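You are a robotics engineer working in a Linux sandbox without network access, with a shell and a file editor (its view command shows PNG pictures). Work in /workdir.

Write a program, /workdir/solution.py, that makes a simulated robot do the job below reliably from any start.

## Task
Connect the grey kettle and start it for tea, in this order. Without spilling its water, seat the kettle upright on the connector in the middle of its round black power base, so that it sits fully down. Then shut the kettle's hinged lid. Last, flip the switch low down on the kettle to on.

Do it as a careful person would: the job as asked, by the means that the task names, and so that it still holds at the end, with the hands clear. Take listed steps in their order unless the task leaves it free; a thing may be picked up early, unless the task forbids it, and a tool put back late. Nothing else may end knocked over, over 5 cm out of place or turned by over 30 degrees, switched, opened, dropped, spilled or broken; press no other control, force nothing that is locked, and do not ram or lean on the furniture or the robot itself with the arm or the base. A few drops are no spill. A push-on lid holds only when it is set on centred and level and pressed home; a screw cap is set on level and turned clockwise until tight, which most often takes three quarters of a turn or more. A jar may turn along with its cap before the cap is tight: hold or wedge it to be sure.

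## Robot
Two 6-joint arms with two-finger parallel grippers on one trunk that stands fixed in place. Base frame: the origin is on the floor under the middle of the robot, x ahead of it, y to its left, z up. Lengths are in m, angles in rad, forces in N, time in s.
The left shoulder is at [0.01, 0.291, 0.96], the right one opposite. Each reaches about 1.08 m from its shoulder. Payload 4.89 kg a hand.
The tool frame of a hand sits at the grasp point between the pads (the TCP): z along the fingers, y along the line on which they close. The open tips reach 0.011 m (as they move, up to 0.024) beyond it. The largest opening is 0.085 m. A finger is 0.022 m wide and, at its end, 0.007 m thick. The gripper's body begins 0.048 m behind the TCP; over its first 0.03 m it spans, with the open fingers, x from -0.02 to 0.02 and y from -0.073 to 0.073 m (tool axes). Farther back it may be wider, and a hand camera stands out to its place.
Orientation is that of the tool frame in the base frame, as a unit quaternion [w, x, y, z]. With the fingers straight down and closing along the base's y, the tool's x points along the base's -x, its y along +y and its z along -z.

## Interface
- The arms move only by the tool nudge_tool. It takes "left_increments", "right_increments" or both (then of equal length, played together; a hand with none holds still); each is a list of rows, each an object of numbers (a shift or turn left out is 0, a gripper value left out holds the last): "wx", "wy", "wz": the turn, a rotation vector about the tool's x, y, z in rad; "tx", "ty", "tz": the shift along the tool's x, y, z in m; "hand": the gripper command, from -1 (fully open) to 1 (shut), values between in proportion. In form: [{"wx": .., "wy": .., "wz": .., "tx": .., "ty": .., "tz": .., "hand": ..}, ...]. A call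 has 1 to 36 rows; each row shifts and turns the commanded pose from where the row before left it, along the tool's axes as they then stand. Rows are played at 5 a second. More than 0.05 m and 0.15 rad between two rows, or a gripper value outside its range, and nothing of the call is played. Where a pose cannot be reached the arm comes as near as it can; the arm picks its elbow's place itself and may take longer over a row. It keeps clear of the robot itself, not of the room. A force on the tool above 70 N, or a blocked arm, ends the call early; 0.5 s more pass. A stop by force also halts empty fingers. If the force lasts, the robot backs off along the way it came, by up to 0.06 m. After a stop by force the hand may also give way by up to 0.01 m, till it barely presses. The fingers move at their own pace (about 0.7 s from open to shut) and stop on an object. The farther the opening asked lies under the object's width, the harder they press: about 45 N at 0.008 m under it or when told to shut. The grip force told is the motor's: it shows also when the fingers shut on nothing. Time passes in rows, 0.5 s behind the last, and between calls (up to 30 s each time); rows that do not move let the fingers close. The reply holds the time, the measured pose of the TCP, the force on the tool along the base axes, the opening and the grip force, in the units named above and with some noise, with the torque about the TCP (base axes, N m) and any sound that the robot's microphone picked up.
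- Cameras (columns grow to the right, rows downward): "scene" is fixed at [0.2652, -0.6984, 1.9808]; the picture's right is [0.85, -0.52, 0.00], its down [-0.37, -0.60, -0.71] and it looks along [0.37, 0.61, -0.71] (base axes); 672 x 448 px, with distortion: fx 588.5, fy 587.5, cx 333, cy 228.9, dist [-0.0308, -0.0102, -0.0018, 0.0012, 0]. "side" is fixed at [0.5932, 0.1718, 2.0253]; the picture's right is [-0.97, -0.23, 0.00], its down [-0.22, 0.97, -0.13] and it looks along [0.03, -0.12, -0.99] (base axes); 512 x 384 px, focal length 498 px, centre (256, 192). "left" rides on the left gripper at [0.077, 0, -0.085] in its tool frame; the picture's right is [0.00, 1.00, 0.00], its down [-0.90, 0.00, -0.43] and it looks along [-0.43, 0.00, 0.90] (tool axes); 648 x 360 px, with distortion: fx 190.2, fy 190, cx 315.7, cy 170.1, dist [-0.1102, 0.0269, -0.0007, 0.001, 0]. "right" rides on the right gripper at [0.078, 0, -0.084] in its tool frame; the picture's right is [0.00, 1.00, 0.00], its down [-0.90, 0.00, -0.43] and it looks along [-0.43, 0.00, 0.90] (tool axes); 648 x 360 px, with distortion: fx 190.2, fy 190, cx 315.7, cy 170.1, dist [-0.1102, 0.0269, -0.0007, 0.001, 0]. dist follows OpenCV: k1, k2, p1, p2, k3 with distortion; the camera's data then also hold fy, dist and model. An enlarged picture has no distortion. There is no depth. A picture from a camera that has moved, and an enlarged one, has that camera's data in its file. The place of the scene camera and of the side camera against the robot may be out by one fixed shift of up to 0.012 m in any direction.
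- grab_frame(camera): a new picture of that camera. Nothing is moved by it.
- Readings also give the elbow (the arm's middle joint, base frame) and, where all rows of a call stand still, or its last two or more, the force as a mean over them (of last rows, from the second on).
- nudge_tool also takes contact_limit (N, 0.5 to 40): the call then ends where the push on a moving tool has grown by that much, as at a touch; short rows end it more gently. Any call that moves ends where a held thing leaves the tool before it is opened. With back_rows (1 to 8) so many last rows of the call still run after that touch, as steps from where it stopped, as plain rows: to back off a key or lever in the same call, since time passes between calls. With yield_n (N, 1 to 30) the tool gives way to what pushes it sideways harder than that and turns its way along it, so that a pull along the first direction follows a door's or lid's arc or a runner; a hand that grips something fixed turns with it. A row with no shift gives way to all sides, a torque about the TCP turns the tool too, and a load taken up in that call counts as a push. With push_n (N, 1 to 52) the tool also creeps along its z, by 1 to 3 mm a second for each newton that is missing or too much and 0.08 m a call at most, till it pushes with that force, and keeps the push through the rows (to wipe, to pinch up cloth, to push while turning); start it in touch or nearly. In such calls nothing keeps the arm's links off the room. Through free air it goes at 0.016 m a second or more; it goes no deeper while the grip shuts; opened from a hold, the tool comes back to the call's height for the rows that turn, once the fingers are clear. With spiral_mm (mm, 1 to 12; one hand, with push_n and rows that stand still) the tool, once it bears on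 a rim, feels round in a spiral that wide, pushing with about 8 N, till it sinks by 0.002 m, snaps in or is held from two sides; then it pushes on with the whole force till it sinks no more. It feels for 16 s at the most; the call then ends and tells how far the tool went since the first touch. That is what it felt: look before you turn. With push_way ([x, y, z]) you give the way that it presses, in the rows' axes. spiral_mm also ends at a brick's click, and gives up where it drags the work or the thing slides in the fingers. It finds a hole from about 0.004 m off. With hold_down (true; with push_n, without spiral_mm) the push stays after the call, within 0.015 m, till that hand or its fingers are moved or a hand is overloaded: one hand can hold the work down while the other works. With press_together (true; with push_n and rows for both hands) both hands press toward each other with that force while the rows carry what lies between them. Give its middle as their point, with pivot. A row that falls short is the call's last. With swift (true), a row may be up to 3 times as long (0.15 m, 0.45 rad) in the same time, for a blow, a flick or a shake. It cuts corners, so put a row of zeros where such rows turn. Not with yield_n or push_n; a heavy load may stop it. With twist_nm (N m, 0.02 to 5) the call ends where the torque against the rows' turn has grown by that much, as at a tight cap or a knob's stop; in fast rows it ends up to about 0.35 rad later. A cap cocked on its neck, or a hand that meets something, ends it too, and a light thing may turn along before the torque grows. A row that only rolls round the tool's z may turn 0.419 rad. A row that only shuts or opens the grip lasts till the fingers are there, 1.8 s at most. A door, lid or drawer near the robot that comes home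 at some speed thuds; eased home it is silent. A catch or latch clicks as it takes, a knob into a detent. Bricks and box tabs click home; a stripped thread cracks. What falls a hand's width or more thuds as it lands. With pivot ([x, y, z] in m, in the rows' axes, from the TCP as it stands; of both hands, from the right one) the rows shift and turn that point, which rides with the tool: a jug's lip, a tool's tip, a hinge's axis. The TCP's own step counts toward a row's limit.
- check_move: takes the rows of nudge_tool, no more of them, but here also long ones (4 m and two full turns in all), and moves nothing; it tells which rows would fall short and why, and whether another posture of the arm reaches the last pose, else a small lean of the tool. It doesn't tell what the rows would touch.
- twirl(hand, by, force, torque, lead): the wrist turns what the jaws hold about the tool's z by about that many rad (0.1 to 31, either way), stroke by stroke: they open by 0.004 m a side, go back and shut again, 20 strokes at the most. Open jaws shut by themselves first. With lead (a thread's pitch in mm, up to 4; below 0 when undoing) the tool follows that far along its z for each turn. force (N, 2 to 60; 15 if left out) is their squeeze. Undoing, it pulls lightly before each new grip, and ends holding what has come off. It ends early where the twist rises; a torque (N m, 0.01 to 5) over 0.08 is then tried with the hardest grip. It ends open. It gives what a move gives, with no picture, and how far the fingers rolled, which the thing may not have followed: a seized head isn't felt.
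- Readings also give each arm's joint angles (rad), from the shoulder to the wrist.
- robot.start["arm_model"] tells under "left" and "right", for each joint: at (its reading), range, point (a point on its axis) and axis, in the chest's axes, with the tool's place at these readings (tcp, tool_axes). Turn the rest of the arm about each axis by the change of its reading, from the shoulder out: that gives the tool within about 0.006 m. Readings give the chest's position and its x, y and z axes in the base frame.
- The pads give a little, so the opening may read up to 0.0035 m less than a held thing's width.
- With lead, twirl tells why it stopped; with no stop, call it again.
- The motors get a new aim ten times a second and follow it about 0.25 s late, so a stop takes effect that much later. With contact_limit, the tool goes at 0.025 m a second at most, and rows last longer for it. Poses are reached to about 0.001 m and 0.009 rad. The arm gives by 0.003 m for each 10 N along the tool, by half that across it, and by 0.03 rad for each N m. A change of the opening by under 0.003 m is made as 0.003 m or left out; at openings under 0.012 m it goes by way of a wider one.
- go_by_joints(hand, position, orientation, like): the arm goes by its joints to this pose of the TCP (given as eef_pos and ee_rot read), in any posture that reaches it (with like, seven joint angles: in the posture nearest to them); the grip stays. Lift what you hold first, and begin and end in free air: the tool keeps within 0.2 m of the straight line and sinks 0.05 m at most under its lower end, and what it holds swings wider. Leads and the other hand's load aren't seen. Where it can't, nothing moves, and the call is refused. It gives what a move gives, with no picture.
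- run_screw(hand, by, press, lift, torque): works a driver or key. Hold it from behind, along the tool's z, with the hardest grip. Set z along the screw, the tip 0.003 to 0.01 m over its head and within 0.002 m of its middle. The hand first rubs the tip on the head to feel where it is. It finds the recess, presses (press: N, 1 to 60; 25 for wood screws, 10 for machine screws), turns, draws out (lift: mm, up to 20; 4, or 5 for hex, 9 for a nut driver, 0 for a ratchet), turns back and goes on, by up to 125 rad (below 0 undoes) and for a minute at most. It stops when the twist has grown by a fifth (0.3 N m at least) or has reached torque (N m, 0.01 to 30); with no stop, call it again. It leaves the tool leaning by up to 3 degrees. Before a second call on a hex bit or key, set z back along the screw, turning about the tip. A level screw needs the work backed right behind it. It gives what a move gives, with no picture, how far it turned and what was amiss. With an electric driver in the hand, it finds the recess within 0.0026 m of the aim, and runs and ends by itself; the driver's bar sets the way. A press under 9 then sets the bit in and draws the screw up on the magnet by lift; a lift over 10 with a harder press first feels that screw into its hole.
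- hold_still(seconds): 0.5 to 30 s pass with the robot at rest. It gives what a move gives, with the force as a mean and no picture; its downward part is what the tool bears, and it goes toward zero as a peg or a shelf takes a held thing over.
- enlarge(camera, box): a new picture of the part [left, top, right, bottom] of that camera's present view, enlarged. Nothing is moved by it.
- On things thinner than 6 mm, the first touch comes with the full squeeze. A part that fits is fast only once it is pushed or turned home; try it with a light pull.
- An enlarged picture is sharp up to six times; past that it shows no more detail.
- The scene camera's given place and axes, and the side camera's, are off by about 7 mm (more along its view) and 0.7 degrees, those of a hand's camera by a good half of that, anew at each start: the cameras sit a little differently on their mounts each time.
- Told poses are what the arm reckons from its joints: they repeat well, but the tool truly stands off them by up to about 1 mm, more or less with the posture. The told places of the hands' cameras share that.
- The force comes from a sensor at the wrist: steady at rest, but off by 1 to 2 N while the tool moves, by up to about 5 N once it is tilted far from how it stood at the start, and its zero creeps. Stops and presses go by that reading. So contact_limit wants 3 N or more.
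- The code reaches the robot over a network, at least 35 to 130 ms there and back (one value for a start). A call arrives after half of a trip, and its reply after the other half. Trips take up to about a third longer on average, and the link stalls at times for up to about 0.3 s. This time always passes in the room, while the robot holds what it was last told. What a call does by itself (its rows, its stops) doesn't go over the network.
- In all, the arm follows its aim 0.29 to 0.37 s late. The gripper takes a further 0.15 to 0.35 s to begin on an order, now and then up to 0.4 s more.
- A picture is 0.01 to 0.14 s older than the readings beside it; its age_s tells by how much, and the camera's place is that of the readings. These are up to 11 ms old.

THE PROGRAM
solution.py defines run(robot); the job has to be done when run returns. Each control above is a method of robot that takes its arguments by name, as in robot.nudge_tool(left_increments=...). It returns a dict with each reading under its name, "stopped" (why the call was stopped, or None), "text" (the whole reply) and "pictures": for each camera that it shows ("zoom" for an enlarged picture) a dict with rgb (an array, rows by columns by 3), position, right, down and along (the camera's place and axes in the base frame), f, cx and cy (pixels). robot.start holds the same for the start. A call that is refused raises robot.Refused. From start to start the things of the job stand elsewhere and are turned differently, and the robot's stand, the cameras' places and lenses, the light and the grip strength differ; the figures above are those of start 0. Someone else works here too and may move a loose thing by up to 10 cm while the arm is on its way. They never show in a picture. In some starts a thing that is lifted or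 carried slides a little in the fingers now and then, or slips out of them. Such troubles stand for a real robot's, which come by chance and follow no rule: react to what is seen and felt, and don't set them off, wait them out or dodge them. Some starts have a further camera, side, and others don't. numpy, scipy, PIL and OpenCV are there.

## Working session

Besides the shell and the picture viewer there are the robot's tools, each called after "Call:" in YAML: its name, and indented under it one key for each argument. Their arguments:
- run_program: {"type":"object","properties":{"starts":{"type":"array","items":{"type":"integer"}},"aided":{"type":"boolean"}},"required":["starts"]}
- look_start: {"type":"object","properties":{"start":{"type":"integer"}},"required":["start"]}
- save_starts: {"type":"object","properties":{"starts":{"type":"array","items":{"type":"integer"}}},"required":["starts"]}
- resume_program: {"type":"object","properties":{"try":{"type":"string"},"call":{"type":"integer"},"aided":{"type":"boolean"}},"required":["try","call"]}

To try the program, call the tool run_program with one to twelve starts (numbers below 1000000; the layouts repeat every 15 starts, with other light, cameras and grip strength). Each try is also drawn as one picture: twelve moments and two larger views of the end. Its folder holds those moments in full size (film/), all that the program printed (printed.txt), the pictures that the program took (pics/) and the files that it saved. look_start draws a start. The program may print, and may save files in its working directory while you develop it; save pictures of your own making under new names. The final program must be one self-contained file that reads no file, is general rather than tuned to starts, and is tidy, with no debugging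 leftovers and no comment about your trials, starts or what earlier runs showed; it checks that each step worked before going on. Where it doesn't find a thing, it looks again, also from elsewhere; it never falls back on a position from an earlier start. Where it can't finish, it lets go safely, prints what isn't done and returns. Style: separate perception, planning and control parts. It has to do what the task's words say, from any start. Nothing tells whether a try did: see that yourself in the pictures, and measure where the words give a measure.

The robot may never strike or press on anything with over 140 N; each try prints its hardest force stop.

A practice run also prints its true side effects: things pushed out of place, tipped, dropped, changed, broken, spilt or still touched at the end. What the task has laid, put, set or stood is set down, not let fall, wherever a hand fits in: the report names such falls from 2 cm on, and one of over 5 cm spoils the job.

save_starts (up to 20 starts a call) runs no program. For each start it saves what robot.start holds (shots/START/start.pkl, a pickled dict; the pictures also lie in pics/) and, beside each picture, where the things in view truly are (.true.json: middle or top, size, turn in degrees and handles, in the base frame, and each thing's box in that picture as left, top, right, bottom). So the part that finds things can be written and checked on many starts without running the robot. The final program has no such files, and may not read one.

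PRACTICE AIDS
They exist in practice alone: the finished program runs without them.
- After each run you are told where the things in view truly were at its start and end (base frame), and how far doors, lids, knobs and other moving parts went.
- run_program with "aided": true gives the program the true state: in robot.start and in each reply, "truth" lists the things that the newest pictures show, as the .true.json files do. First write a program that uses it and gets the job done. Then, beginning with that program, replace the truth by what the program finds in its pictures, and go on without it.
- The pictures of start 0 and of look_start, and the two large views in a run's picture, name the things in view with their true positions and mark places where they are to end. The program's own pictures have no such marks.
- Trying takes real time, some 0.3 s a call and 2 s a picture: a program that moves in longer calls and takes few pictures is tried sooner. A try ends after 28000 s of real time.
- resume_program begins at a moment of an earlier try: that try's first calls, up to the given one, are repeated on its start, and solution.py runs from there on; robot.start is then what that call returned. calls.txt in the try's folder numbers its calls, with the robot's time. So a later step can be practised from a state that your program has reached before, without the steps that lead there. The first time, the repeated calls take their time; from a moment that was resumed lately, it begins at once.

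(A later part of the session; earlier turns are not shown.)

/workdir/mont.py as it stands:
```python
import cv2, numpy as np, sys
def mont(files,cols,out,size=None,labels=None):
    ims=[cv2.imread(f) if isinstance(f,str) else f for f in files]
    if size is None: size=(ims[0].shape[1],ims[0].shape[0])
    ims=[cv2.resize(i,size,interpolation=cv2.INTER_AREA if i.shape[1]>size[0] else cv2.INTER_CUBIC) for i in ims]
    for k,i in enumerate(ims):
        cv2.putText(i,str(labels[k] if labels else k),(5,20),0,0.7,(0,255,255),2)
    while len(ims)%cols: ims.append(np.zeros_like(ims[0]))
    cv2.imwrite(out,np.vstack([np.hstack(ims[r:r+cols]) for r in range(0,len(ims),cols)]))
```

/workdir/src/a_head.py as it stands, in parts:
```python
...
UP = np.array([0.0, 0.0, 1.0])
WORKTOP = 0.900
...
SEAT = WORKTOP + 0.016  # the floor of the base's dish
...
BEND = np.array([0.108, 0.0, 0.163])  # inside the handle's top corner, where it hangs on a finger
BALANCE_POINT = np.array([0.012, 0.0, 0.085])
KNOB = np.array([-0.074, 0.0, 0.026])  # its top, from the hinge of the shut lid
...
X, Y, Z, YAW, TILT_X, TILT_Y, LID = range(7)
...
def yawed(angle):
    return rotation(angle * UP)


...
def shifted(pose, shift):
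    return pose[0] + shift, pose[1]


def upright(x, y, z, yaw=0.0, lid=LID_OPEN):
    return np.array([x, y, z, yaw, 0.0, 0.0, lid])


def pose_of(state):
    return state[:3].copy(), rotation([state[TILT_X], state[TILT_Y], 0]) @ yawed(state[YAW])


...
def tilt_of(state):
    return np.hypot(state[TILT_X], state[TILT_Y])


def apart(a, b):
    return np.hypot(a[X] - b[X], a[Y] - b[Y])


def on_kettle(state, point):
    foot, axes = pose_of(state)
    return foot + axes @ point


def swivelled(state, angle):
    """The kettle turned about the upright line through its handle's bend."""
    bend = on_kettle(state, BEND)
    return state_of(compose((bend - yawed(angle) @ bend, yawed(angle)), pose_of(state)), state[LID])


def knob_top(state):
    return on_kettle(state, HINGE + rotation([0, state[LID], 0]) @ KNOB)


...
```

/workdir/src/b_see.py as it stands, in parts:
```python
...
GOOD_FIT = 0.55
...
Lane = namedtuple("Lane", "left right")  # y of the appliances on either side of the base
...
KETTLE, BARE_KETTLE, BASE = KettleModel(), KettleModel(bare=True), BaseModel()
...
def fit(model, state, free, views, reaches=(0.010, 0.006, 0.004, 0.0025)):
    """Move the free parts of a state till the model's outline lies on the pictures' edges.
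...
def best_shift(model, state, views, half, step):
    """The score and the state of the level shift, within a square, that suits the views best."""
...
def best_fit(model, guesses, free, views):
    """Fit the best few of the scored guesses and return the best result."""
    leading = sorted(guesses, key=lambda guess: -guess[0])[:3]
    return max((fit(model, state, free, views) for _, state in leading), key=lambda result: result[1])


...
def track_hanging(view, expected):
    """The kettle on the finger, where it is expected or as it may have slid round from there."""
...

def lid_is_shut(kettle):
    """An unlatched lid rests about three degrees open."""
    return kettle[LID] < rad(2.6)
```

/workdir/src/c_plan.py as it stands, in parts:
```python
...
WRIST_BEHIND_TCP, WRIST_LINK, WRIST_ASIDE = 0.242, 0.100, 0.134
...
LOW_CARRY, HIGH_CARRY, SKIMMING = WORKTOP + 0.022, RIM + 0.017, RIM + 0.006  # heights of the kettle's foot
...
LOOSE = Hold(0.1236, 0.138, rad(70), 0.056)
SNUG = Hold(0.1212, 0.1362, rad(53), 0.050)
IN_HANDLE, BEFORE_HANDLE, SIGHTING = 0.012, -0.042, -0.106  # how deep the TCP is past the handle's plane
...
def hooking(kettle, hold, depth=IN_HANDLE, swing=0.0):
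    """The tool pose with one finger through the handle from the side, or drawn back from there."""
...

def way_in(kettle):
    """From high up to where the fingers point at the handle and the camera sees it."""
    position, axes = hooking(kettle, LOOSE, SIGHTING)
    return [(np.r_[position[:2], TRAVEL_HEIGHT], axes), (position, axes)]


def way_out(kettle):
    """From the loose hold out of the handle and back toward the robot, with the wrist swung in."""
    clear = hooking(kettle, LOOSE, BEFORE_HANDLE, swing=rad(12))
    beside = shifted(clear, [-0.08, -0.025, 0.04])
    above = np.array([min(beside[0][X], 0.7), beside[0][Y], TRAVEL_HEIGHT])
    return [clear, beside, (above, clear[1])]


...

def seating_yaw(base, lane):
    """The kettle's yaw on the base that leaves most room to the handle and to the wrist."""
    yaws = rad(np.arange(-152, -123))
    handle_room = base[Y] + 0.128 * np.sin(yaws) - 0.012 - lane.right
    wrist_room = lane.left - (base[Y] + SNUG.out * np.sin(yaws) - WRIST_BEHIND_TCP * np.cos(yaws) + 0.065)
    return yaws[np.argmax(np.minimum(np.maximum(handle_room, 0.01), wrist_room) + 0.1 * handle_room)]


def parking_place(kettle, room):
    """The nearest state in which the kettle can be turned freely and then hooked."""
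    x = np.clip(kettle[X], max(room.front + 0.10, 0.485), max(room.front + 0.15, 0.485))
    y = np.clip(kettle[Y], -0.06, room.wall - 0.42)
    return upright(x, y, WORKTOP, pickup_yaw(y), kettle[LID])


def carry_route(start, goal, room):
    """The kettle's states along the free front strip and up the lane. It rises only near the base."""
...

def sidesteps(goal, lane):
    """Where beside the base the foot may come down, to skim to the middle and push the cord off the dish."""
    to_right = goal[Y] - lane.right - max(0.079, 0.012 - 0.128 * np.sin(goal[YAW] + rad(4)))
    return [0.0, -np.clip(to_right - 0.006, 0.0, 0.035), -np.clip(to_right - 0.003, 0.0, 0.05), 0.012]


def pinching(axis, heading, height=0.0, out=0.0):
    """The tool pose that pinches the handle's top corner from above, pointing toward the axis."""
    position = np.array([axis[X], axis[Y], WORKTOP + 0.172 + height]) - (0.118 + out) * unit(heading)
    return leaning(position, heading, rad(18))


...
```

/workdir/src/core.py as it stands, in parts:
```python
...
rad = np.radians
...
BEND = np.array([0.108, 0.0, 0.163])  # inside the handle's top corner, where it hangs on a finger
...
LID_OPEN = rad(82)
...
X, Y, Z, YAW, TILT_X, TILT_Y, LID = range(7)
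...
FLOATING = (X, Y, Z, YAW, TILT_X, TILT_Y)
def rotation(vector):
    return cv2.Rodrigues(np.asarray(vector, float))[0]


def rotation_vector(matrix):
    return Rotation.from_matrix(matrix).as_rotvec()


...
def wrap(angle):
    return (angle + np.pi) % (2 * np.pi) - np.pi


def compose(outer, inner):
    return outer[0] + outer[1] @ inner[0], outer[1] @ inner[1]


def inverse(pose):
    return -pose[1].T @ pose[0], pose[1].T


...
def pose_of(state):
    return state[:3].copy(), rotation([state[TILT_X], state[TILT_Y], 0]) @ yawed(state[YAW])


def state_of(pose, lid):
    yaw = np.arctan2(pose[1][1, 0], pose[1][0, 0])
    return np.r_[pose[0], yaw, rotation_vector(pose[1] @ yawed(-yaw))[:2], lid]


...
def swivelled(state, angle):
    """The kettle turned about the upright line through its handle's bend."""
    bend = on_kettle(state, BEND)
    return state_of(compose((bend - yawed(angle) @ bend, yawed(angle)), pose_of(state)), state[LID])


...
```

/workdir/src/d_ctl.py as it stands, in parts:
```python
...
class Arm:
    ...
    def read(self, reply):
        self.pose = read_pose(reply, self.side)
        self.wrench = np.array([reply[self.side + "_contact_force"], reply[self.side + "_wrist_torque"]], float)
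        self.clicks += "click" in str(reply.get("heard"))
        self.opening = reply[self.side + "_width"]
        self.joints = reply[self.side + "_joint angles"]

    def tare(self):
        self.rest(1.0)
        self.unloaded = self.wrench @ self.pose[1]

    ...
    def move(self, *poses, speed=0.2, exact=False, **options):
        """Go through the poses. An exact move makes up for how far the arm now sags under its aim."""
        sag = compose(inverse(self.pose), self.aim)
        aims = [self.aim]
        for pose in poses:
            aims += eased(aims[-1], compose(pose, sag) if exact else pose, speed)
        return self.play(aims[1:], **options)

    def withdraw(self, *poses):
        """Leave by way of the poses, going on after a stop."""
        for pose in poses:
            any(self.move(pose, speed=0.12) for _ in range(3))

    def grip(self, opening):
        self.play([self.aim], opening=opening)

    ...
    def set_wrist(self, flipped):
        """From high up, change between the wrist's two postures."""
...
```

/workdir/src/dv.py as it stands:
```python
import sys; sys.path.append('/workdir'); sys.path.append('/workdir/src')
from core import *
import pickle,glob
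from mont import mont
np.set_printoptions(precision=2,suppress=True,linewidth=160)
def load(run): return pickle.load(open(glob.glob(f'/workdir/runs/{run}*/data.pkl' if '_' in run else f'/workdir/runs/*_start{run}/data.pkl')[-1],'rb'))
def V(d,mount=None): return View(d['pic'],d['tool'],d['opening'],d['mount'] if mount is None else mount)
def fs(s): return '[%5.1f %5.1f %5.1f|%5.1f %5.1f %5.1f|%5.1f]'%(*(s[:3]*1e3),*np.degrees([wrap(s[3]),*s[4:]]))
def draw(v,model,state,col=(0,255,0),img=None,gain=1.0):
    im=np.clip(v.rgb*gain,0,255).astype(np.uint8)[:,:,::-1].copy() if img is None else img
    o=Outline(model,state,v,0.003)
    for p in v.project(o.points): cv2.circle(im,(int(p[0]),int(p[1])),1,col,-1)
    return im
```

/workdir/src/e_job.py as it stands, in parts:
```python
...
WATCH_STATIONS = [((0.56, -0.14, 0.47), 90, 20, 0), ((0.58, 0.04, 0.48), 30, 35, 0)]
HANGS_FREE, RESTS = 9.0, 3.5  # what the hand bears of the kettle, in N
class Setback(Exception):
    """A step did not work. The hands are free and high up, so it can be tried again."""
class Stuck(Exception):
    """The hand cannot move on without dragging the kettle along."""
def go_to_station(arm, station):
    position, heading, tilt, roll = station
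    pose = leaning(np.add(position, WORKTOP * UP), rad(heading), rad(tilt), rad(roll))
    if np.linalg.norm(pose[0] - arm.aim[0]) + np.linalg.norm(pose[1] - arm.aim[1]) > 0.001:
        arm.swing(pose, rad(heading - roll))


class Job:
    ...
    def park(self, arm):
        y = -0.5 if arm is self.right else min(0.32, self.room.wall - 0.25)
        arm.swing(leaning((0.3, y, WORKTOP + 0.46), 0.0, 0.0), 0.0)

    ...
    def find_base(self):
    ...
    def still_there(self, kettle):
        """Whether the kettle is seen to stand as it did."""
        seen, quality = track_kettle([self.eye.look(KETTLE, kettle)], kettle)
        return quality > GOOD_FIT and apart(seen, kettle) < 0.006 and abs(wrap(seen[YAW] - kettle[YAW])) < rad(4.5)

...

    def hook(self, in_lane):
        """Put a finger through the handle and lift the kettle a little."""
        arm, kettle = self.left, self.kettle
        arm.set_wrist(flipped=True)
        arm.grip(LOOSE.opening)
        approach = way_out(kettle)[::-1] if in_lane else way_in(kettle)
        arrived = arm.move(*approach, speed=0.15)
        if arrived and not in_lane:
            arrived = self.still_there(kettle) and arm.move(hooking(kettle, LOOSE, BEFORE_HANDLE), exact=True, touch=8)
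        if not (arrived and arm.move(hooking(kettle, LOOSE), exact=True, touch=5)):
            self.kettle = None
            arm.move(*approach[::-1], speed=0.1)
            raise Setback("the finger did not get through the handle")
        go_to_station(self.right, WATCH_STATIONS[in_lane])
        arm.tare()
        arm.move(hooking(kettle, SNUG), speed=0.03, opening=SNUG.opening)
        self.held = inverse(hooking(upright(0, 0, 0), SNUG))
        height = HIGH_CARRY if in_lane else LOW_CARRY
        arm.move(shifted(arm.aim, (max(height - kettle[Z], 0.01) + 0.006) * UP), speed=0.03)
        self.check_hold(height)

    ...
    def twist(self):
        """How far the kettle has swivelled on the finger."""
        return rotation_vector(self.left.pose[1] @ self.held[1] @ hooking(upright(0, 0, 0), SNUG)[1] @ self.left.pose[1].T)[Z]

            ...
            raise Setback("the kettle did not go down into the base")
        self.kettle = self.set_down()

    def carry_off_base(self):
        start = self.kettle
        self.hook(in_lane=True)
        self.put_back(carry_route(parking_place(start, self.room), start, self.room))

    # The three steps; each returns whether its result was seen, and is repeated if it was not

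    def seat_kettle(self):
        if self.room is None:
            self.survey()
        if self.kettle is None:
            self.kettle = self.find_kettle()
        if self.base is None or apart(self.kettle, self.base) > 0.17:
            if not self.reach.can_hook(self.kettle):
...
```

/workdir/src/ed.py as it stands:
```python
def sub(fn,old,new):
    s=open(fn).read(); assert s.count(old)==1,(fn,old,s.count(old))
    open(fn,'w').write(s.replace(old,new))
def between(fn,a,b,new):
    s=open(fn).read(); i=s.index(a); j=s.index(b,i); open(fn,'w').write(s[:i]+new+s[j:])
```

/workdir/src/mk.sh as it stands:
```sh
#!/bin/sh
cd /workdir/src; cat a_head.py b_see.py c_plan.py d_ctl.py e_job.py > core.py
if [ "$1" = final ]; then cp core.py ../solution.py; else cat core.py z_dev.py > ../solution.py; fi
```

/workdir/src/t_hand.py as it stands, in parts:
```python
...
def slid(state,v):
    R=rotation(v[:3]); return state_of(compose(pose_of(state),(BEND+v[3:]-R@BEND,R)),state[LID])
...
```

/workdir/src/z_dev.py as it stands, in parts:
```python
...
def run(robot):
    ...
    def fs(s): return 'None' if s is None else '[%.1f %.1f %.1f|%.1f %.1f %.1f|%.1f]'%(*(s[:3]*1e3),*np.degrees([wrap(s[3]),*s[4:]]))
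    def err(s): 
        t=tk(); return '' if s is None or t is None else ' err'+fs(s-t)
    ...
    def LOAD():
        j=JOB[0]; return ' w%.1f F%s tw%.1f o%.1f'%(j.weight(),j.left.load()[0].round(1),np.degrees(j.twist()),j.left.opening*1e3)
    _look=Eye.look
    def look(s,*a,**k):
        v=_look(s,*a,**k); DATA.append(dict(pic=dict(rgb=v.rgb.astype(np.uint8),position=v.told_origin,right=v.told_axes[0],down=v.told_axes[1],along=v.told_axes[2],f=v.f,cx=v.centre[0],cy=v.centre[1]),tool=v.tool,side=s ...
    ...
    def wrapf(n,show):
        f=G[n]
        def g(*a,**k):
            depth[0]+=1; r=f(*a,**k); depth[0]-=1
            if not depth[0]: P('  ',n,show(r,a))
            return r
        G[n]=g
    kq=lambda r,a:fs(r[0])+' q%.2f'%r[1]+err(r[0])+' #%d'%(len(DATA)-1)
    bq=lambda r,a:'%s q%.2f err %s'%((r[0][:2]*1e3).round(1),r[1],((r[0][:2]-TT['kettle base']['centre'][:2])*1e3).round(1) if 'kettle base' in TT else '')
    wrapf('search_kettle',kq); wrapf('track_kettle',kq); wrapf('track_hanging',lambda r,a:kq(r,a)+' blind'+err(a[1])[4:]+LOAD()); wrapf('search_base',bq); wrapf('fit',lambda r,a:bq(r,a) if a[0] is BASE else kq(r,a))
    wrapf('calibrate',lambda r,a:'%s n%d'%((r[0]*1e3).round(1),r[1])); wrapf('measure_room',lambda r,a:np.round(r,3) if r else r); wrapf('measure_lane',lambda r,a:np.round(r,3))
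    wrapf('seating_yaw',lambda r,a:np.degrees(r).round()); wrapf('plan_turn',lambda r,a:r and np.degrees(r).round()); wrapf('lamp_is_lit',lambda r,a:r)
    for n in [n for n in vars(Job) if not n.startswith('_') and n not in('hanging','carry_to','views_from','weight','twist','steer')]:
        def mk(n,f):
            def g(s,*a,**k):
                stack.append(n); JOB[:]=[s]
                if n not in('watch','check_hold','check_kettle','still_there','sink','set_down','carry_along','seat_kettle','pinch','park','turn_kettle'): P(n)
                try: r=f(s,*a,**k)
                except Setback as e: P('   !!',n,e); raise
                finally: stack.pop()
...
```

```bash
cd /workdir/src; python - <<'E'
from ed import *
between('b_see.py','def track_hanging','def is_seated','''def track_hanging(views, expected):
    """The kettle on the finger, where it is expected or as it may have swivelled from there."""
    near = fit(KETTLE, expected, FLOATING, views)
    if near[1] > GOOD_FIT + 0.13:
        return near
    guesses = [best_shift(KETTLE, swivelled(expected, angle), views, 0.02, 0.005) for angle in rad(np.arange(-48, 49, 8))]
    return max(near, best_fit(KETTLE, guesses, FLOATING, views), key=lambda result: result[1])


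''')
E
./mk.sh; cat > t_w3.py <<'E'
from dv import *
import sys,time
from multiprocessing import Pool
def one(a):
    l,d,seed=a; rng=np.random.default_rng(seed); out=[]; vs=[V(d),V(l)]; t=d['truth'].copy(); t[LID]=LID_OPEN
    for yaw,pitch in ((8,3),(-8,5),(-20,6),(-40,4),(18,3)):
        R=rotation(rad([0.36*yaw*(abs(yaw)<30),-pitch,yaw])); b=BEND+[0,rng.normal(0,0.003),0]
        e0=state_of(compose(pose_of(t),inverse((b-R@BEND,R))),LID_OPEN)
        t0=time.time(); n=fit(KETTLE,e0,FLOATING,vs); k,q=track_hanging(vs,e0)
        out.append([np.linalg.norm((n[0]-t)[:3])*1e3,n[1],np.linalg.norm((k-t)[:3])*1e3,abs(np.degrees(wrap(k[3]-t[3]))),q,time.time()-t0])
    return out
if __name__=='__main__':
  J=[]
  for r in sys.argv[1:]:
    D=load(r); P=[(D[i-1],d) for i,d in enumerate(D) if d['tag']=='watch' and d['side']=='right'][:11:2]
    J+=[(l,d,i) for i,(l,d) in enumerate(P)]
  E=np.array(Pool(2).map(one,J))
  for j in range(E.shape[1]):
    e=E[:,j]; bad=e[:,0]>6; b2=e[:,2]>6
    print(j,'direct bad',bad.sum(),'/',len(e),'their q max',e[bad,1].max() if bad.any() else '-','| final bad',b2.sum(),e[b2][:,2:5].round(2).tolist(),'t',e[:,5].mean().round(1))
E
OMP_NUM_THREADS=1 python t_w3.py 029_start172 029_start160 029_start162 029_start164 029_start171 029_start165
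```

```text
0 direct bad 4 / 33 their q max 0.5294117647058824 | final bad 0 [] t 0.2
1 direct bad 1 / 33 their q max 0.666077738515901 | final bad 0 [] t 0.2
2 direct bad 33 / 33 their q max 0.4288256227758007 | final bad 19 [[10.2, 12.58, 0.55], [33.7, 6.32, 0.55], [32.34, 2.2, 0.57], [20.24, 3.97, 0.58], [33.18, 0.67, 0.58], [27.75, 5.88, 0.56], [16.66, 4.22, 0.6], [12.66, 3.31, 0.64], [46.46, 0.49, 0.55], [22.2, 5.2, 0.62], [11.92, 3.69, 0.58], [28.78, 2.97, 0.51], [15.06, 1.41, 0.69], [15.9, 1.83, 0.66], [46.67, 8.31, 0.55], [21.03, 6.27, 0.63], [16.28, 4.57, 0.61], [28.62, 3.2, 0.56], [11.41, 3.33, 0.66]] t 0.5
3 direct bad 33 / 33 their q max 0.4089935760171306 | final bad 0 [] t 0.5
4 direct bad 33 / 33 their q max 0.4614035087719298 | final bad 18 [[11.99, 6.36, 0.59], [18.9, 3.93, 0.61], [20.06, 4.34, 0.6], [28.62, 5.96, 0.56], [6.21, 0.5, 0.79], [29.9, 1.47, 0.51], [20.68, 1.54, 0.57], [15.45, 0.56, 0.71], [18.7, 2.23, 0.55], [18.09, 3.94, 0.53], [13.59, 2.73, 0.58], [10.01, 1.76, 0.61], [20.72, 3.76, 0.63], [24.17, 3.64, 0.59], [26.08, 4.46, 0.57], [21.21, 4.51, 0.59], [17.59, 3.74, 0.58], [24.93, 1.24, 0.54]] t 0.5
```

```bash
cd /workdir; sed -n '/lower_into/,/left at/p' runs/029_start160/log.txt | sed 's/track_hanging/TH/; s/|82.0\]/]/; s/blind\[[^]]*\]//' | cut -c1-140 | head -44; sed -n '/lower_into/,/left at/p' runs/029_start165/log.txt | sed 's/track_hanging/TH/; s/|82.0\]/]/; s/blind\[[^]]*\]//' | cut -c1-140 | head -20; cd src; python - <<'E'
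from dv import *
for r in ('029_start160','029_start165','029_start172'):
    print(r,[(int(d['t']),np.round(np.array(d['base'][:2])*1e3).astype(int).tolist()) for d in load(r) if d['tag']=='watch' and d['side']=='right' and d['base']][8:40:2])
E
```

```text
195.1 lower_into_dish
206.2    stop: stopped in row 3 (left hand): the held thing left the tool; the commanded pose is now the measured o F [-3.2, -2.8, -0.7]
209.5    TH [962.0 216.1 918.9|-135.5 1.7 2.8] q0.73 err[-5.0 -1.9 0.2|-0.5 -0.6 1.5|0.1] #36  w4.2 F[-1.8 -1.7 -3.8] tw0.7 o48.4
215.1    TH [960.6 215.3 918.4|-135.4 1.5 2.9] q0.74 err[-6.6 -2.9 -0.3|-0.5 -0.8 1.9|0.1] #38  w0.4 F[-1.2  0.   2.1] tw-2.6 o51.2
215.1 let_go
231.4    left at [967.2 218.3 918.8|-135.0 2.5 1.0|81.9]
481.6 lower_into_dish
494.9    stop: stopped in row 3 (left hand): the held thing left the tool; the commanded pose is now the measured o F [-0.5, -2.3, -8.7]
498.2    TH [971.3 220.4 918.2|-133.4 1.6 1.7] q0.74 err[-6.1 -1.9 -0.8|-0.4 -0.8 1.9|0.1] #86  w2.0 F[-1.7 -0.5  2.6] tw0.3 o50.4
501.7    TH [971.1 220.3 918.5|-133.3 1.6 1.7] q0.73 err[-6.3 -2.0 -0.5|-0.3 -0.8 1.8|0.1] #88  w1.9 F[-0.7 -0.4  0.4] tw-1.1 o50.4
501.7 let_go
518.2    left at [977.7 222.1 918.9|-132.4 2.0 -0.3|81.9]
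773.1 lower_into_dish
789.4    stop: stopped in row 3 (left hand): the held thing left the tool; the commanded pose is now the measured o F [-0.9, -0.6, -0.9]
792.7    TH [971.0 220.5 916.1|-132.5 -0.4 1.3] q0.75 err[-4.4 -0.8 0.0|-0.8 -0.3 1.5|0.2] #138  w0.1 F[-0.2  0.2  0.5] tw0.1 o50.0
796.2    TH [970.6 220.2 916.2|-132.5 -0.5 1.5] q0.75 err[-4.9 -1.1 0.1|-0.9 -0.3 1.7|0.2] #140  w0.1 F[-0.1  0.2  0.4] tw-0.8 o50.0
796.2 let_go
797.1    stop: stopped in row 1 (left hand): the held thing left the tool; the commanded pose is now the measured o F [-0.5, -0.1, -1.4]
810.1    left at [975.4 221.3 916.1|-131.7 -0.1 -0.2|81.8]
184.7 lower_into_dish
189.5    TH [975.2 192.4 940.2|-141.7 0.6 -0.7] q0.78 err[-0.5 0.8 -0.8|-0.7 0.0 0.7|0.2] #34  w13.3 F[ -0.2  -0.1 -13.8] tw1.0 o50.8
194.5    TH [969.4 188.2 940.3|-141.6 -0.3 0.6] q0.78 err[-2.7 -0.6 -0.0|-0.4 -0.4 0.9|0.2] #36  w12.9 F[ -0.5  -0.2 -13.8] tw1.3 o50.8
199.4    TH [975.0 191.1 940.0|-141.6 0.4 -0.6] q0.80 err[0.3 1.0 -0.3|-0.4 0.0 0.5|0.2] #38  w13.2 F[  0.1  -0.  -13.6] tw1.4 o50.8
217.9    stop: stopped in row 3 (left hand): the held thing left the tool; the commanded pose is now the measured o F [0.7, -0.1, -2.8]
221.2    TH [973.6 190.6 915.5|-142.3 0.1 0.3] q0.80 err[1.2 1.0 -0.3|-0.2 -0.2 0.1|0.1] #40  w1.7 F[1.  0.  2.4] tw1.3 o50.4
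224.7    TH [973.5 190.5 915.6|-142.3 0.1 0.3] q0.80 err[1.1 0.8 -0.3|-0.2 -0.2 0.1|0.1] #42  w1.6 F[1.  0.2 2.4] tw0.8 o50.4
224.7 let_go
226.1    stop: stopped in row 1 (left hand): the held thing left the tool; the commanded pose is now the measured o F [1.5, -0.3, -1.0]
238.5    left at [972.4 189.6 915.9|-142.2 0.3 0.3|81.9]
029_start160 [(186, [969, 219]), (209, [974, 221]), (277, [974, 220]), (287, [974, 220]), (304, [974, 220]), (322, [974, 220]), (334, [974, 220]), (429, [974, 220]), (439, [974, 220]), (455, [974, 220]), (472, [974, 220]), (498, [975, 223]), (564, [975, 222]), (575, [975, 222]), (592, [975, 222]), (610, [975, 222])]
029_start165 [(184, [979, 192]), (194, [979, 192]), (221, [978, 192])]
029_start172 [(186, [950, 255]), (201, [950, 255]), (212, [950, 255]), (276, [953, 256]), (289, [953, 256]), (302, [953, 256]), (313, [953, 256]), (335, [953, 256]), (348, [953, 256]), (359, [953, 256]), (370, [953, 256]), (382, [954, 256]), (394, [954, 256]), (404, [954, 256]), (424, [954, 256]), (490, [954, 256])]
```

```bash
cd /workdir/src; python - <<'E'
from ed import *
between('a_head.py','def swivelled','def knob_top','''def slid(state, swivel, nod):
    """The kettle after it has swivelled between the fingers and nodded about the one in its handle."""
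    turn = rotation(swivel * SWIVEL_AXIS + [0.0, nod, 0.0])
    return state_of(compose(pose_of(state), (BEND - turn @ BEND, turn)), state[LID])


''')
sub('a_head.py','BALANCE_POINT = ','SWIVEL_AXIS = np.array([0.34, 0.0, 0.94])  # from where the outer finger braces the handle to its bend\nBALANCE_POINT = ')
between('b_see.py','def track_hanging','def lid_is_shut','''def track_hanging(views, expected):
    """The kettle on the finger, where it is expected or as it may have slid from there."""
    near = fit(KETTLE, expected, FLOATING, views)
    if near[1] > GOOD_FIT + 0.15:
        return near
    guesses = [best_shift(KETTLE, slid(expected, swivel, nod), views, 0.008, 0.004)
               for swivel in rad(np.arange(-48, 49, 6)) for nod in rad([-9, -4.5, 0, 4.5])]
    far = fit(KETTLE, best_fit(KETTLE, guesses, FLOATING, views)[0], FLOATING, views)
    return max(near, far, key=lambda result: result[1])


def is_seated(kettle, base, tilt=rad(1.1)):
    """Only the dish's floor bears the kettle level at this height. The light base may have shifted."""
    return apart(kettle, base) < 0.05 and abs(kettle[Z] - SEAT - 0.0005) < 0.0035 and tilt_of(kettle) < tilt


''')
between('c_plan.py','def seating_yaw','def parking_place','''def in_lane(x, y, lane):
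    """The kettle's state there whose yaw leaves most room to the handle and to the wrist, and the handle's room."""
    yaws = rad(np.arange(-152, -123))
    handle_room = y + 0.128 * np.sin(yaws) - 0.012 - lane.right
    wrist_room = lane.left - (y + SNUG.out * np.sin(yaws) - WRIST_BEHIND_TCP * np.cos(yaws) + 0.065)
    best = np.argmax(np.minimum(np.maximum(handle_room, 0.01), wrist_room) + 0.1 * handle_room)
    return upright(x, y, SEAT, yaws[best]), handle_room[best]


def beside_dish(base, lane):
    """Where the foot can come down right of the base's middle, to skim back and push the cord off the dish."""
    states = [in_lane(base[X], base[Y] - aside, lane) for aside in np.arange(0.04, 0.0, -0.004)]
    return next((state for state, room in states if room > 0.018), states[-1][0])


''')
between('c_plan.py','def sidesteps','def pinching','')
sub('c_plan.py','def way_in(kettle):','''def hooked_yaw(tool):
    """The yaw of a kettle that hangs square on the finger."""
    return np.arctan2(tool[1][Y, 2], tool[1][X, 2]) - np.pi / 2


def carrying(state, held):
    """The tool pose that has the held kettle's foot at the state's place.

    The hand is headed for the state's yaw, however the kettle has swivelled. It levels the kettle
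    only by rolling about the finger: any other tilt would just make it swivel on."""
    axes = hooking(state, SNUG)[1]
    axes = axes @ yawed(np.cross(axes @ held[1][:, 2], UP) @ axes[:, 2])
    return state[:3] - axes @ held[0], axes


def way_in(kettle):''')
sub('a_head.py','def pose_of(state):','''def at_height(state, z):
    return upright(state[X], state[Y], z, state[YAW])


def pose_of(state):''')
between('e_job.py','    def hook(self','    # The three steps','''    def hook(self, from_base):
        """Put a finger through the handle and lift the kettle a little."""
        arm, kettle = self.left, self.kettle
        arm.set_wrist(flipped=True)
        arm.grip(LOOSE.opening)
        approach = way_out(kettle)[::-1] if from_base else way_in(kettle)
        arrived = arm.move(*approach, speed=0.15)
        if arrived and not from_base:
            arrived = self.still_there(kettle) and arm.move(hooking(kettle, LOOSE, BEFORE_HANDLE), exact=True, touch=8)
        if not (arrived and arm.move(hooking(kettle, LOOSE), exact=True, touch=5)):
            self.kettle = None
            arm.withdraw(*approach[::-1])
            raise Setback("the finger did not get through the handle")
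        go_to_station(self.right, WATCH_STATIONS[from_base])
        arm.tare()
        arm.move(hooking(kettle, SNUG), speed=0.03, opening=SNUG.opening)
        self.held = compose(inverse(arm.pose), pose_of(kettle))
        height = HIGH_CARRY if from_base else LOW_CARRY
        arm.move(shifted(arm.aim, (max(height - kettle[Z], 0.01) + 0.006) * UP), speed=0.03)
        self.check_hold(height)

    def hanging(self):
        return state_of(compose(self.left.pose, self.held), self.kettle[LID])

    def weight(self):
        """What the hand bears of the hanging kettle. The torque tells it more steadily than the force does."""
        lever = np.cross(UP, on_kettle(self.hanging(), BALANCE_POINT) - self.left.pose[0])
        return self.left.load()[1] @ lever / (lever @ lever)

    def watch(self):
        """Measure with both hands' cameras how the kettle sits on the finger."""
        go_to_station(self.right, WATCH_STATIONS[int(self.hanging()[X] > self.room.front + 0.22)])
        views = [eye.look(KETTLE, self.hanging()) for eye in (self.eye, self.watcher)]
        seen, quality = track_hanging(views, self.hanging())
        if quality > GOOD_FIT and np.linalg.norm(on_kettle(seen, BEND) - self.left.pose[0]) < 0.055:
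            self.held = compose(inverse(self.left.pose), pose_of(seen))

    def check_hold(self, height):
        """Make sure that the kettle hangs upright at that height, and put it right if it has slid."""
        for _ in range(4):
            self.watch()
            x, y, z = self.hanging()[:3]
            free = self.weight() > HANGS_FREE
            pose = carrying(upright(x, y, height if free else max(height, z + 0.008), hooked_yaw(self.left.pose)), self.held)
            if free and np.linalg.norm(pose[0] - self.left.pose[0]) < 0.005:
                return
            self.left.move(pose, speed=0.03, exact=True)
        if self.weight() < RESTS:
            self.let_go()
            raise Setback("the kettle is not on the hand")

    def carry_to(self, state, speed=0.05):
        """Returns whether the kettle got there."""
        for _ in range(3):
            arrived = self.left.move(carrying(state, self.held), speed=speed, exact=True, touch=20)
            self.check_hold(state[Z])
            if arrived:
                return True
        return False

    def sink(self, floor):
        """Go down in small steps till the kettle rests, or should have met the floor. Returns its state."""
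        arm = self.left
        while -arm.load()[0, Z] > RESTS and self.hanging()[Z] > floor - 0.012:
            if not arm.move(shifted(arm.aim, -0.0025 * UP)) and self.weight() > HANGS_FREE:
                break
        self.watch()
        return self.hanging()

    def lower_into_dish(self, goal, beside):
        """Returns whether the kettle came to rest on the dish's floor. If not, it hangs over the base again."""
        height = HIGH_CARRY if beside is None else SKIMMING
        if beside is not None and self.carry_to(at_height(beside, HIGH_CARRY), speed=0.02):
            self.carry_to(at_height(beside, SKIMMING), speed=0.02)
        for _ in range(3):
            if apart(self.hanging(), goal) > 0.003:
                self.carry_to(at_height(goal, height), speed=0.02)
        if is_seated(self.sink(SEAT), goal, tilt=rad(1.5)):
            return True
        self.left.move(shifted(self.left.aim, 0.02 * UP), speed=0.02)
        self.check_hold(HIGH_CARRY)
        return False

    def let_go(self):
        """Take the finger out of the resting kettle's handle, giving way where it rubs, and go up."""
        arm, yaw = self.left, hooked_yaw(self.left.pose)
        kettle = upright(*(on_kettle(self.hanging(), BEND) - yawed(yaw) @ BEND), yaw)
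        self.held = self.kettle = None
        self.park(self.right)
        for _ in range(10):
            if not arm.move(hooking(kettle, LOOSE), speed=0.02, exact=True, opening=LOOSE.opening):
                continue
            push = arm.load()[0]
            clear, beside, above = way_out(kettle)
            if np.linalg.norm(push) > 3.5:
                kettle[:3] += 0.003 * push / np.linalg.norm(push)
            elif arm.move(clear, beside, touch=5):
                arm.unloaded = None
                arm.withdraw(above)
                return
            else:
                kettle[Z] -= 0.003
        raise Stuck("the finger does not come out of the handle")

    def set_down(self):
        for _ in range(3):
            if -self.left.load()[0, Z] > RESTS:
                self.sink(WORKTOP)
        self.let_go()

    def put_back(self, route):
        """Carry the kettle back along its route and stand it on the worktop."""
        all(self.carry_to(state) for state in route[::-1])
        self.set_down()

    def carry_to_base(self):
        self.find_base()
        goal, _ = in_lane(self.base[X], self.base[Y], self.lane)
        self.hook(from_base=False)
        route = carry_route(self.kettle, goal, self.room)
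        for done, state in enumerate(route):
            if not self.carry_to(state) or abs(wrap(self.hanging()[YAW] - state[YAW])) > rad(16):
                self.put_back(route[:max(done, 1)])
                raise Setback("the kettle slid too far or met something on its way")
        beside = beside_dish(self.base, self.lane)
        if not any(self.lower_into_dish(goal, way) for way in (None, beside, beside, None)):
            self.put_back(route)
            raise Setback("the kettle did not go down into the base")
        seated = self.hanging()
        self.let_go()
        self.kettle = seated

    def carry_off_base(self):
        start = self.kettle
        self.hook(from_base=True)
        self.put_back(carry_route(parking_place(start, self.room), start, self.room))

''')
s=open('z_dev.py').read()
s=s.replace("wrapf('seating_yaw',lambda r,a:np.degrees(r).round());","wrapf('beside_dish',lambda r,a:fs(r));")
s=s.replace("np.degrees(j.twist())","np.degrees(wrap(j.hanging()[YAW]-hooked_yaw(j.left.pose)))").replace("+' blind'+err(a[1])[4:]+LOAD()","+LOAD()")
s=s.replace("j.left.opening*1e3)\n","j.left.opening*1e3)+' b%s'%(np.round(np.array(TT.get('kettle base',{}).get('centre',[0,0])[:2])*1e3).astype(int))\n")
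open('z_dev.py','w').write(s)
E
./mk.sh; cat > ../lg.sh <<'E'
#!/bin/sh
# lg.sh RUN FROM TO
sed -n "/$2/,/${3:-zzzz}/p" /workdir/runs/$1/log.txt | sed 's/track_hanging/TH/; s/|8[0-9.]*\]/]/; s/|0\.[0-9]\]/]/; s/stopped in row//; s/(left hand): //; s/; the commanded.* F/ F/' | cut -c1-160
E
chmod +x ../lg.sh; OMP_NUM_THREADS=1 python t_w3.py 029_start172 029_start160 029_start162 029_start164 029_start171 029_start165; python - <<'E'
from dv import *
for y,l in ((0.255,(0.393,0.079)),(0.219,(0.393,0.085)),(0.19,(0.394,0.1)),(0.232,(0.394,0.09))):
    print(fs(in_lane(0.95,y,Lane(*l))[0]),fs(beside_dish(upright(0.95,y,0.9),Lane(*l))))
E
```

```text
0 direct bad 4 / 33 their q max 0.5294117647058824 | final bad 0 [] t 0.3
1 direct bad 1 / 33 their q max 0.666077738515901 | final bad 0 [] t 0.2
2 direct bad 33 / 33 their q max 0.4288256227758007 | final bad 0 [] t 0.8
3 direct bad 33 / 33 their q max 0.4089935760171306 | final bad 26 [[30.5, 5.64, 0.58], [41.95, 7.36, 0.52], [36.93, 17.76, 0.45], [34.86, 6.25, 0.56], [38.93, 6.04, 0.57], [49.28, 9.24, 0.48], [42.15, 7.49, 0.52], [36.87, 6.47, 0.46], [50.68, 8.65, 0.47], [52.19, 12.45, 0.47], [47.71, 8.79, 0.5], [49.4, 10.1, 0.45], [21.3, 4.19, 0.59], [35.97, 7.12, 0.47], [14.38, 2.77, 0.55], [44.67, 8.29, 0.55], [50.76, 13.74, 0.53], [43.3, 7.3, 0.59], [59.06, 10.72, 0.48], [52.04, 9.58, 0.52], [24.78, 3.18, 0.54], [27.57, 5.09, 0.51], [38.83, 7.44, 0.52], [16.98, 3.61, 0.56], [35.04, 7.47, 0.51], [24.62, 4.87, 0.54]] t 0.9
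4 direct bad 33 / 33 their q max 0.4614035087719298 | final bad 0 [] t 0.8
[950.0 255.0 916.0|-124.0   0.0   0.0| 82.0] [950.0 215.0 916.0|-134.0   0.0   0.0| 82.0]
[950.0 219.0 916.0|-133.0   0.0   0.0| 82.0] [950.0 199.0 916.0|-140.0   0.0   0.0| 82.0]
[950.0 190.0 916.0|-145.0   0.0   0.0| 82.0] [950.0 186.0 916.0|-146.0   0.0   0.0| 82.0]
[950.0 232.0 916.0|-130.0   0.0   0.0| 82.0] [950.0 204.0 916.0|-139.0   0.0   0.0| 82.0]
```

```bash
cd /workdir/src; python - <<'E'
from dv import *
import glob
seen=set()
for r in sorted(glob.glob('/workdir/runs/02[456]_start*')):
    D=load(r.split('/')[-1])
    for d in D:
        if 'blind' not in d: continue
        rel=compose(inverse(pose_of(d['blind'])),pose_of(d['truth'])); v=np.degrees(rotation_vector(rel[1]))
        if abs(v[2])>14:
            key=(r,int(v[2]/4))
            if key not in seen: seen.add(key); print(r[-12:],d.get('var'),v.round(1),((rel[1]@BEND+rel[0]-BEND)*1e3).round(0))
E
sed -i 's/if quality > GOOD_FIT and np.linalg.norm(on_kettle(seen, BEND)/if quality > GOOD_FIT + 0.07 and np.linalg.norm(on_kettle(seen, BEND)/' e_job.py; ./mk.sh
```

```text
024_start135 None [ -6.3  -3.7 -18. ] [-1.  9.  1.]
024_start135 None [ -9.   -1.3 -24.7] [ 3. 11. -3.]
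024_start135 None [ -5.6  -1.9 -52.4] [ 6. 13. -5.]
```

Call:
run_program:
  starts: [172,160,187,175]
  aided: true

```text
start 172: the program ran to its end; ended at 346 s after 220 calls; force stops 0; side effects: none; picture: runs/030_start172/film.png
truly, at the start (base frame, m): kettle middle [0.475, 0.04, 0.998], turned -86.0 degrees; kettle base middle [0.95, 0.255, 0.911], turned 96.0 degrees; kettle lid middle [0.477, 0.018, 1.156], turned to 82.0 degrees (shut 0.0, open 82.0); kettle switch middle [0.38, 0.009, 0.922], turned to 0.0 degrees (shut 0.0, open 14.0)
truly, at the end (base frame, m): kettle middle [0.936, 0.227, 1.014], turned -130.0 degrees; kettle base middle [0.959, 0.255, 0.911], turned 91.0 degrees; kettle lid middle [0.954, 0.248, 1.115], turned to -0.0 degrees (shut 0.0, open 82.0); kettle switch middle [0.848, 0.27, 0.929], turned to 13.9 degrees (shut 0.0, open 14.0)
truly, parts that move: kettle lid turns from 0 (shut) to 82 (open) degrees: 82 at the start, -0 to 82 on the way, -0 at the end; kettle switch turns from 0 (shut) to 14 (open) degrees: 0 at the start, 0 to 14 on the way, 13.9 at the end; toaster lever slides from 0 (shut) to 76 (open) mm: -0 at the start, -0 to -0 on the way, -0 at the end; sandwich press switch turns from -7 (shut) to 7 (open) degrees: -7 at the start, -7 to -7 on the way, -7 at the end; sandwich press lid turns from 0 (shut) to 100 (open) degrees: -0 at the start, -0 to -0 on the way, -0 at the end; kitchen scale tare button slides from 0 (shut) to 2 (open) mm: -0 at the start, -0 to -0 on the way, -0 at the end; top drawer slides from 0 (shut) to 475 (open) mm: 0 at the start, 0 to 0 on the way, 0 at the end; toaster browning dial turns from 0 (shut) to 250 (open) degrees: 100 at the start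, 100 to 100 on the way, 100 at the end
The kettle is seated, shut and on.

start 160: the program ran to its end; ended at 374 s after 256 calls; force stops 0; side effects: none; picture: runs/030_start160/film.png
truly, at the start (base frame, m): kettle middle [0.59, 0.108, 0.998], turned 110.0 degrees; kettle base middle [0.969, 0.219, 0.911], turned 83.0 degrees; kettle lid middle [0.582, 0.129, 1.156], turned to 82.0 degrees (shut 0.0, open 82.0); kettle switch middle [0.673, 0.164, 0.922], turned to 0.0 degrees (shut 0.0, open 14.0)
truly, at the end (base frame, m): kettle middle [0.95, 0.195, 1.014], turned -136.0 degrees; kettle base middle [0.975, 0.221, 0.911], turned 79.0 degrees; kettle lid middle [0.97, 0.214, 1.115], turned to -0.0 degrees (shut 0.0, open 82.0); kettle switch middle [0.866, 0.247, 0.929], turned to 14.0 degrees (shut 0.0, open 14.0)
truly, parts that move: kettle lid turns from 0 (shut) to 82 (open) degrees: 82 at the start, -0 to 82 on the way, -0 at the end; kettle switch turns from 0 (shut) to 14 (open) degrees: 0 at the start, 0 to 14 on the way, 14 at the end; toaster lever slides from 0 (shut) to 76 (open) mm: -0 at the start, -0 to -0 on the way, -0 at the end; toaster browning dial turns from 0 (shut) to 250 (open) degrees: 100 at the start, 100 to 100 on the way, 100 at the end; sandwich press lid turns from 0 (shut) to 100 (open) degrees: -0 at the start, -0 to -0 on the way, -0 at the end; top drawer slides from 0 (shut) to 475 (open) mm: 0 at the start, 0 to 0 on the way, 0 at the end; sandwich press switch turns from -7 (shut) to 7 (open) degrees: -7 at the start, -7 to -7 on the way, -7 at the end; kitchen scale tare button slides from 0 (shut) to 2 (open) mm: -0 at the start, -0 to -0 on the way, -0 at the end
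The kettle is seated, shut and on.

start 187: the program ran to its end; ended at 683 s after 507 calls; force stops 0; side effects: none; picture: runs/030_start187/film.png
truly, at the start (base frame, m): kettle middle [0.475, 0.04, 0.998], turned -86.0 degrees; kettle base middle [0.95, 0.255, 0.911], turned 96.0 degrees; kettle lid middle [0.477, 0.018, 1.156], turned to 82.0 degrees (shut 0.0, open 82.0); kettle switch middle [0.38, 0.009, 0.922], turned to 0.0 degrees (shut 0.0, open 14.0)
truly, at the end (base frame, m): kettle middle [0.939, 0.229, 1.014], turned -132.0 degrees; kettle base middle [0.96, 0.257, 0.911], turned 90.0 degrees; kettle lid middle [0.958, 0.249, 1.115], turned to -0.0 degrees (shut 0.0, open 82.0); kettle switch middle [0.852, 0.274, 0.929], turned to 14.0 degrees (shut 0.0, open 14.0)
truly, parts that move: kettle lid turns from 0 (shut) to 82 (open) degrees: 82 at the start, -0 to 82 on the way, -0 at the end; kettle switch turns from 0 (shut) to 14 (open) degrees: 0 at the start, 0 to 14 on the way, 14 at the end; toaster lever slides from 0 (shut) to 76 (open) mm: -0 at the start, -0 to -0 on the way, -0 at the end; sandwich press switch turns from -7 (shut) to 7 (open) degrees: -7 at the start, -7 to -7 on the way, -7 at the end; sandwich press lid turns from 0 (shut) to 100 (open) degrees: -0 at the start, -0 to -0 on the way, -0 at the end; kitchen scale tare button slides from 0 (shut) to 2 (open) mm: -0 at the start, -0 to -0 on the way, -0 at the end; top drawer slides from 0 (shut) to 475 (open) mm: 0 at the start, 0 to 0 on the way, 0 at the end; toaster browning dial turns from 0 (shut) to 250 (open) degrees: 100 at the start, 100 to 100 on the way, 100 at the end
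Setback: the kettle did not go down into the base
The kettle is seated, shut and on.

start 175: the program ran to its end; ended at 338 s after 226 calls; force stops 0; side effects: none; picture: runs/030_start175/film.png
truly, at the start (base frame, m): kettle middle [0.59, 0.108, 0.998], turned 110.0 degrees; kettle base middle [0.969, 0.219, 0.911], turned 83.0 degrees; kettle lid middle [0.582, 0.129, 1.156], turned to 82.0 degrees (shut 0.0, open 82.0); kettle switch middle [0.673, 0.164, 0.922], turned to 0.0 degrees (shut 0.0, open 14.0)
truly, at the end (base frame, m): kettle middle [0.947, 0.199, 1.014], turned -149.0 degrees; kettle base middle [0.971, 0.219, 0.911], turned 82.0 degrees; kettle lid middle [0.972, 0.213, 1.115], turned to -0.0 degrees (shut 0.0, open 82.0); kettle switch middle [0.878, 0.269, 0.929], turned to 13.7 degrees (shut 0.0, open 14.0)
truly, parts that move: kettle lid turns from 0 (shut) to 82 (open) degrees: 82 at the start, -0 to 82 on the way, -0 at the end; kettle switch turns from 0 (shut) to 14 (open) degrees: 0 at the start, 0 to 14 on the way, 13.7 at the end; toaster lever slides from 0 (shut) to 76 (open) mm: -0 at the start, -0 to -0 on the way, -0 at the end; toaster browning dial turns from 0 (shut) to 250 (open) degrees: 100 at the start, 100 to 100 on the way, 100 at the end; sandwich press lid turns from 0 (shut) to 100 (open) degrees: -0 at the start, -0 to -0 on the way, -0 at the end; top drawer slides from 0 (shut) to 475 (open) mm: 0 at the start, 0 to 0 on the way, 0 at the end; sandwich press switch turns from -7 (shut) to 7 (open) degrees: -7 at the start, -7 to -7 on the way, -7 at the end; kitchen scale tare button slides from 0 (shut) to 2 (open) mm: -0 at the start, -0 to -0 on the way, -0 at the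 end
The kettle is seated, shut and on.
```

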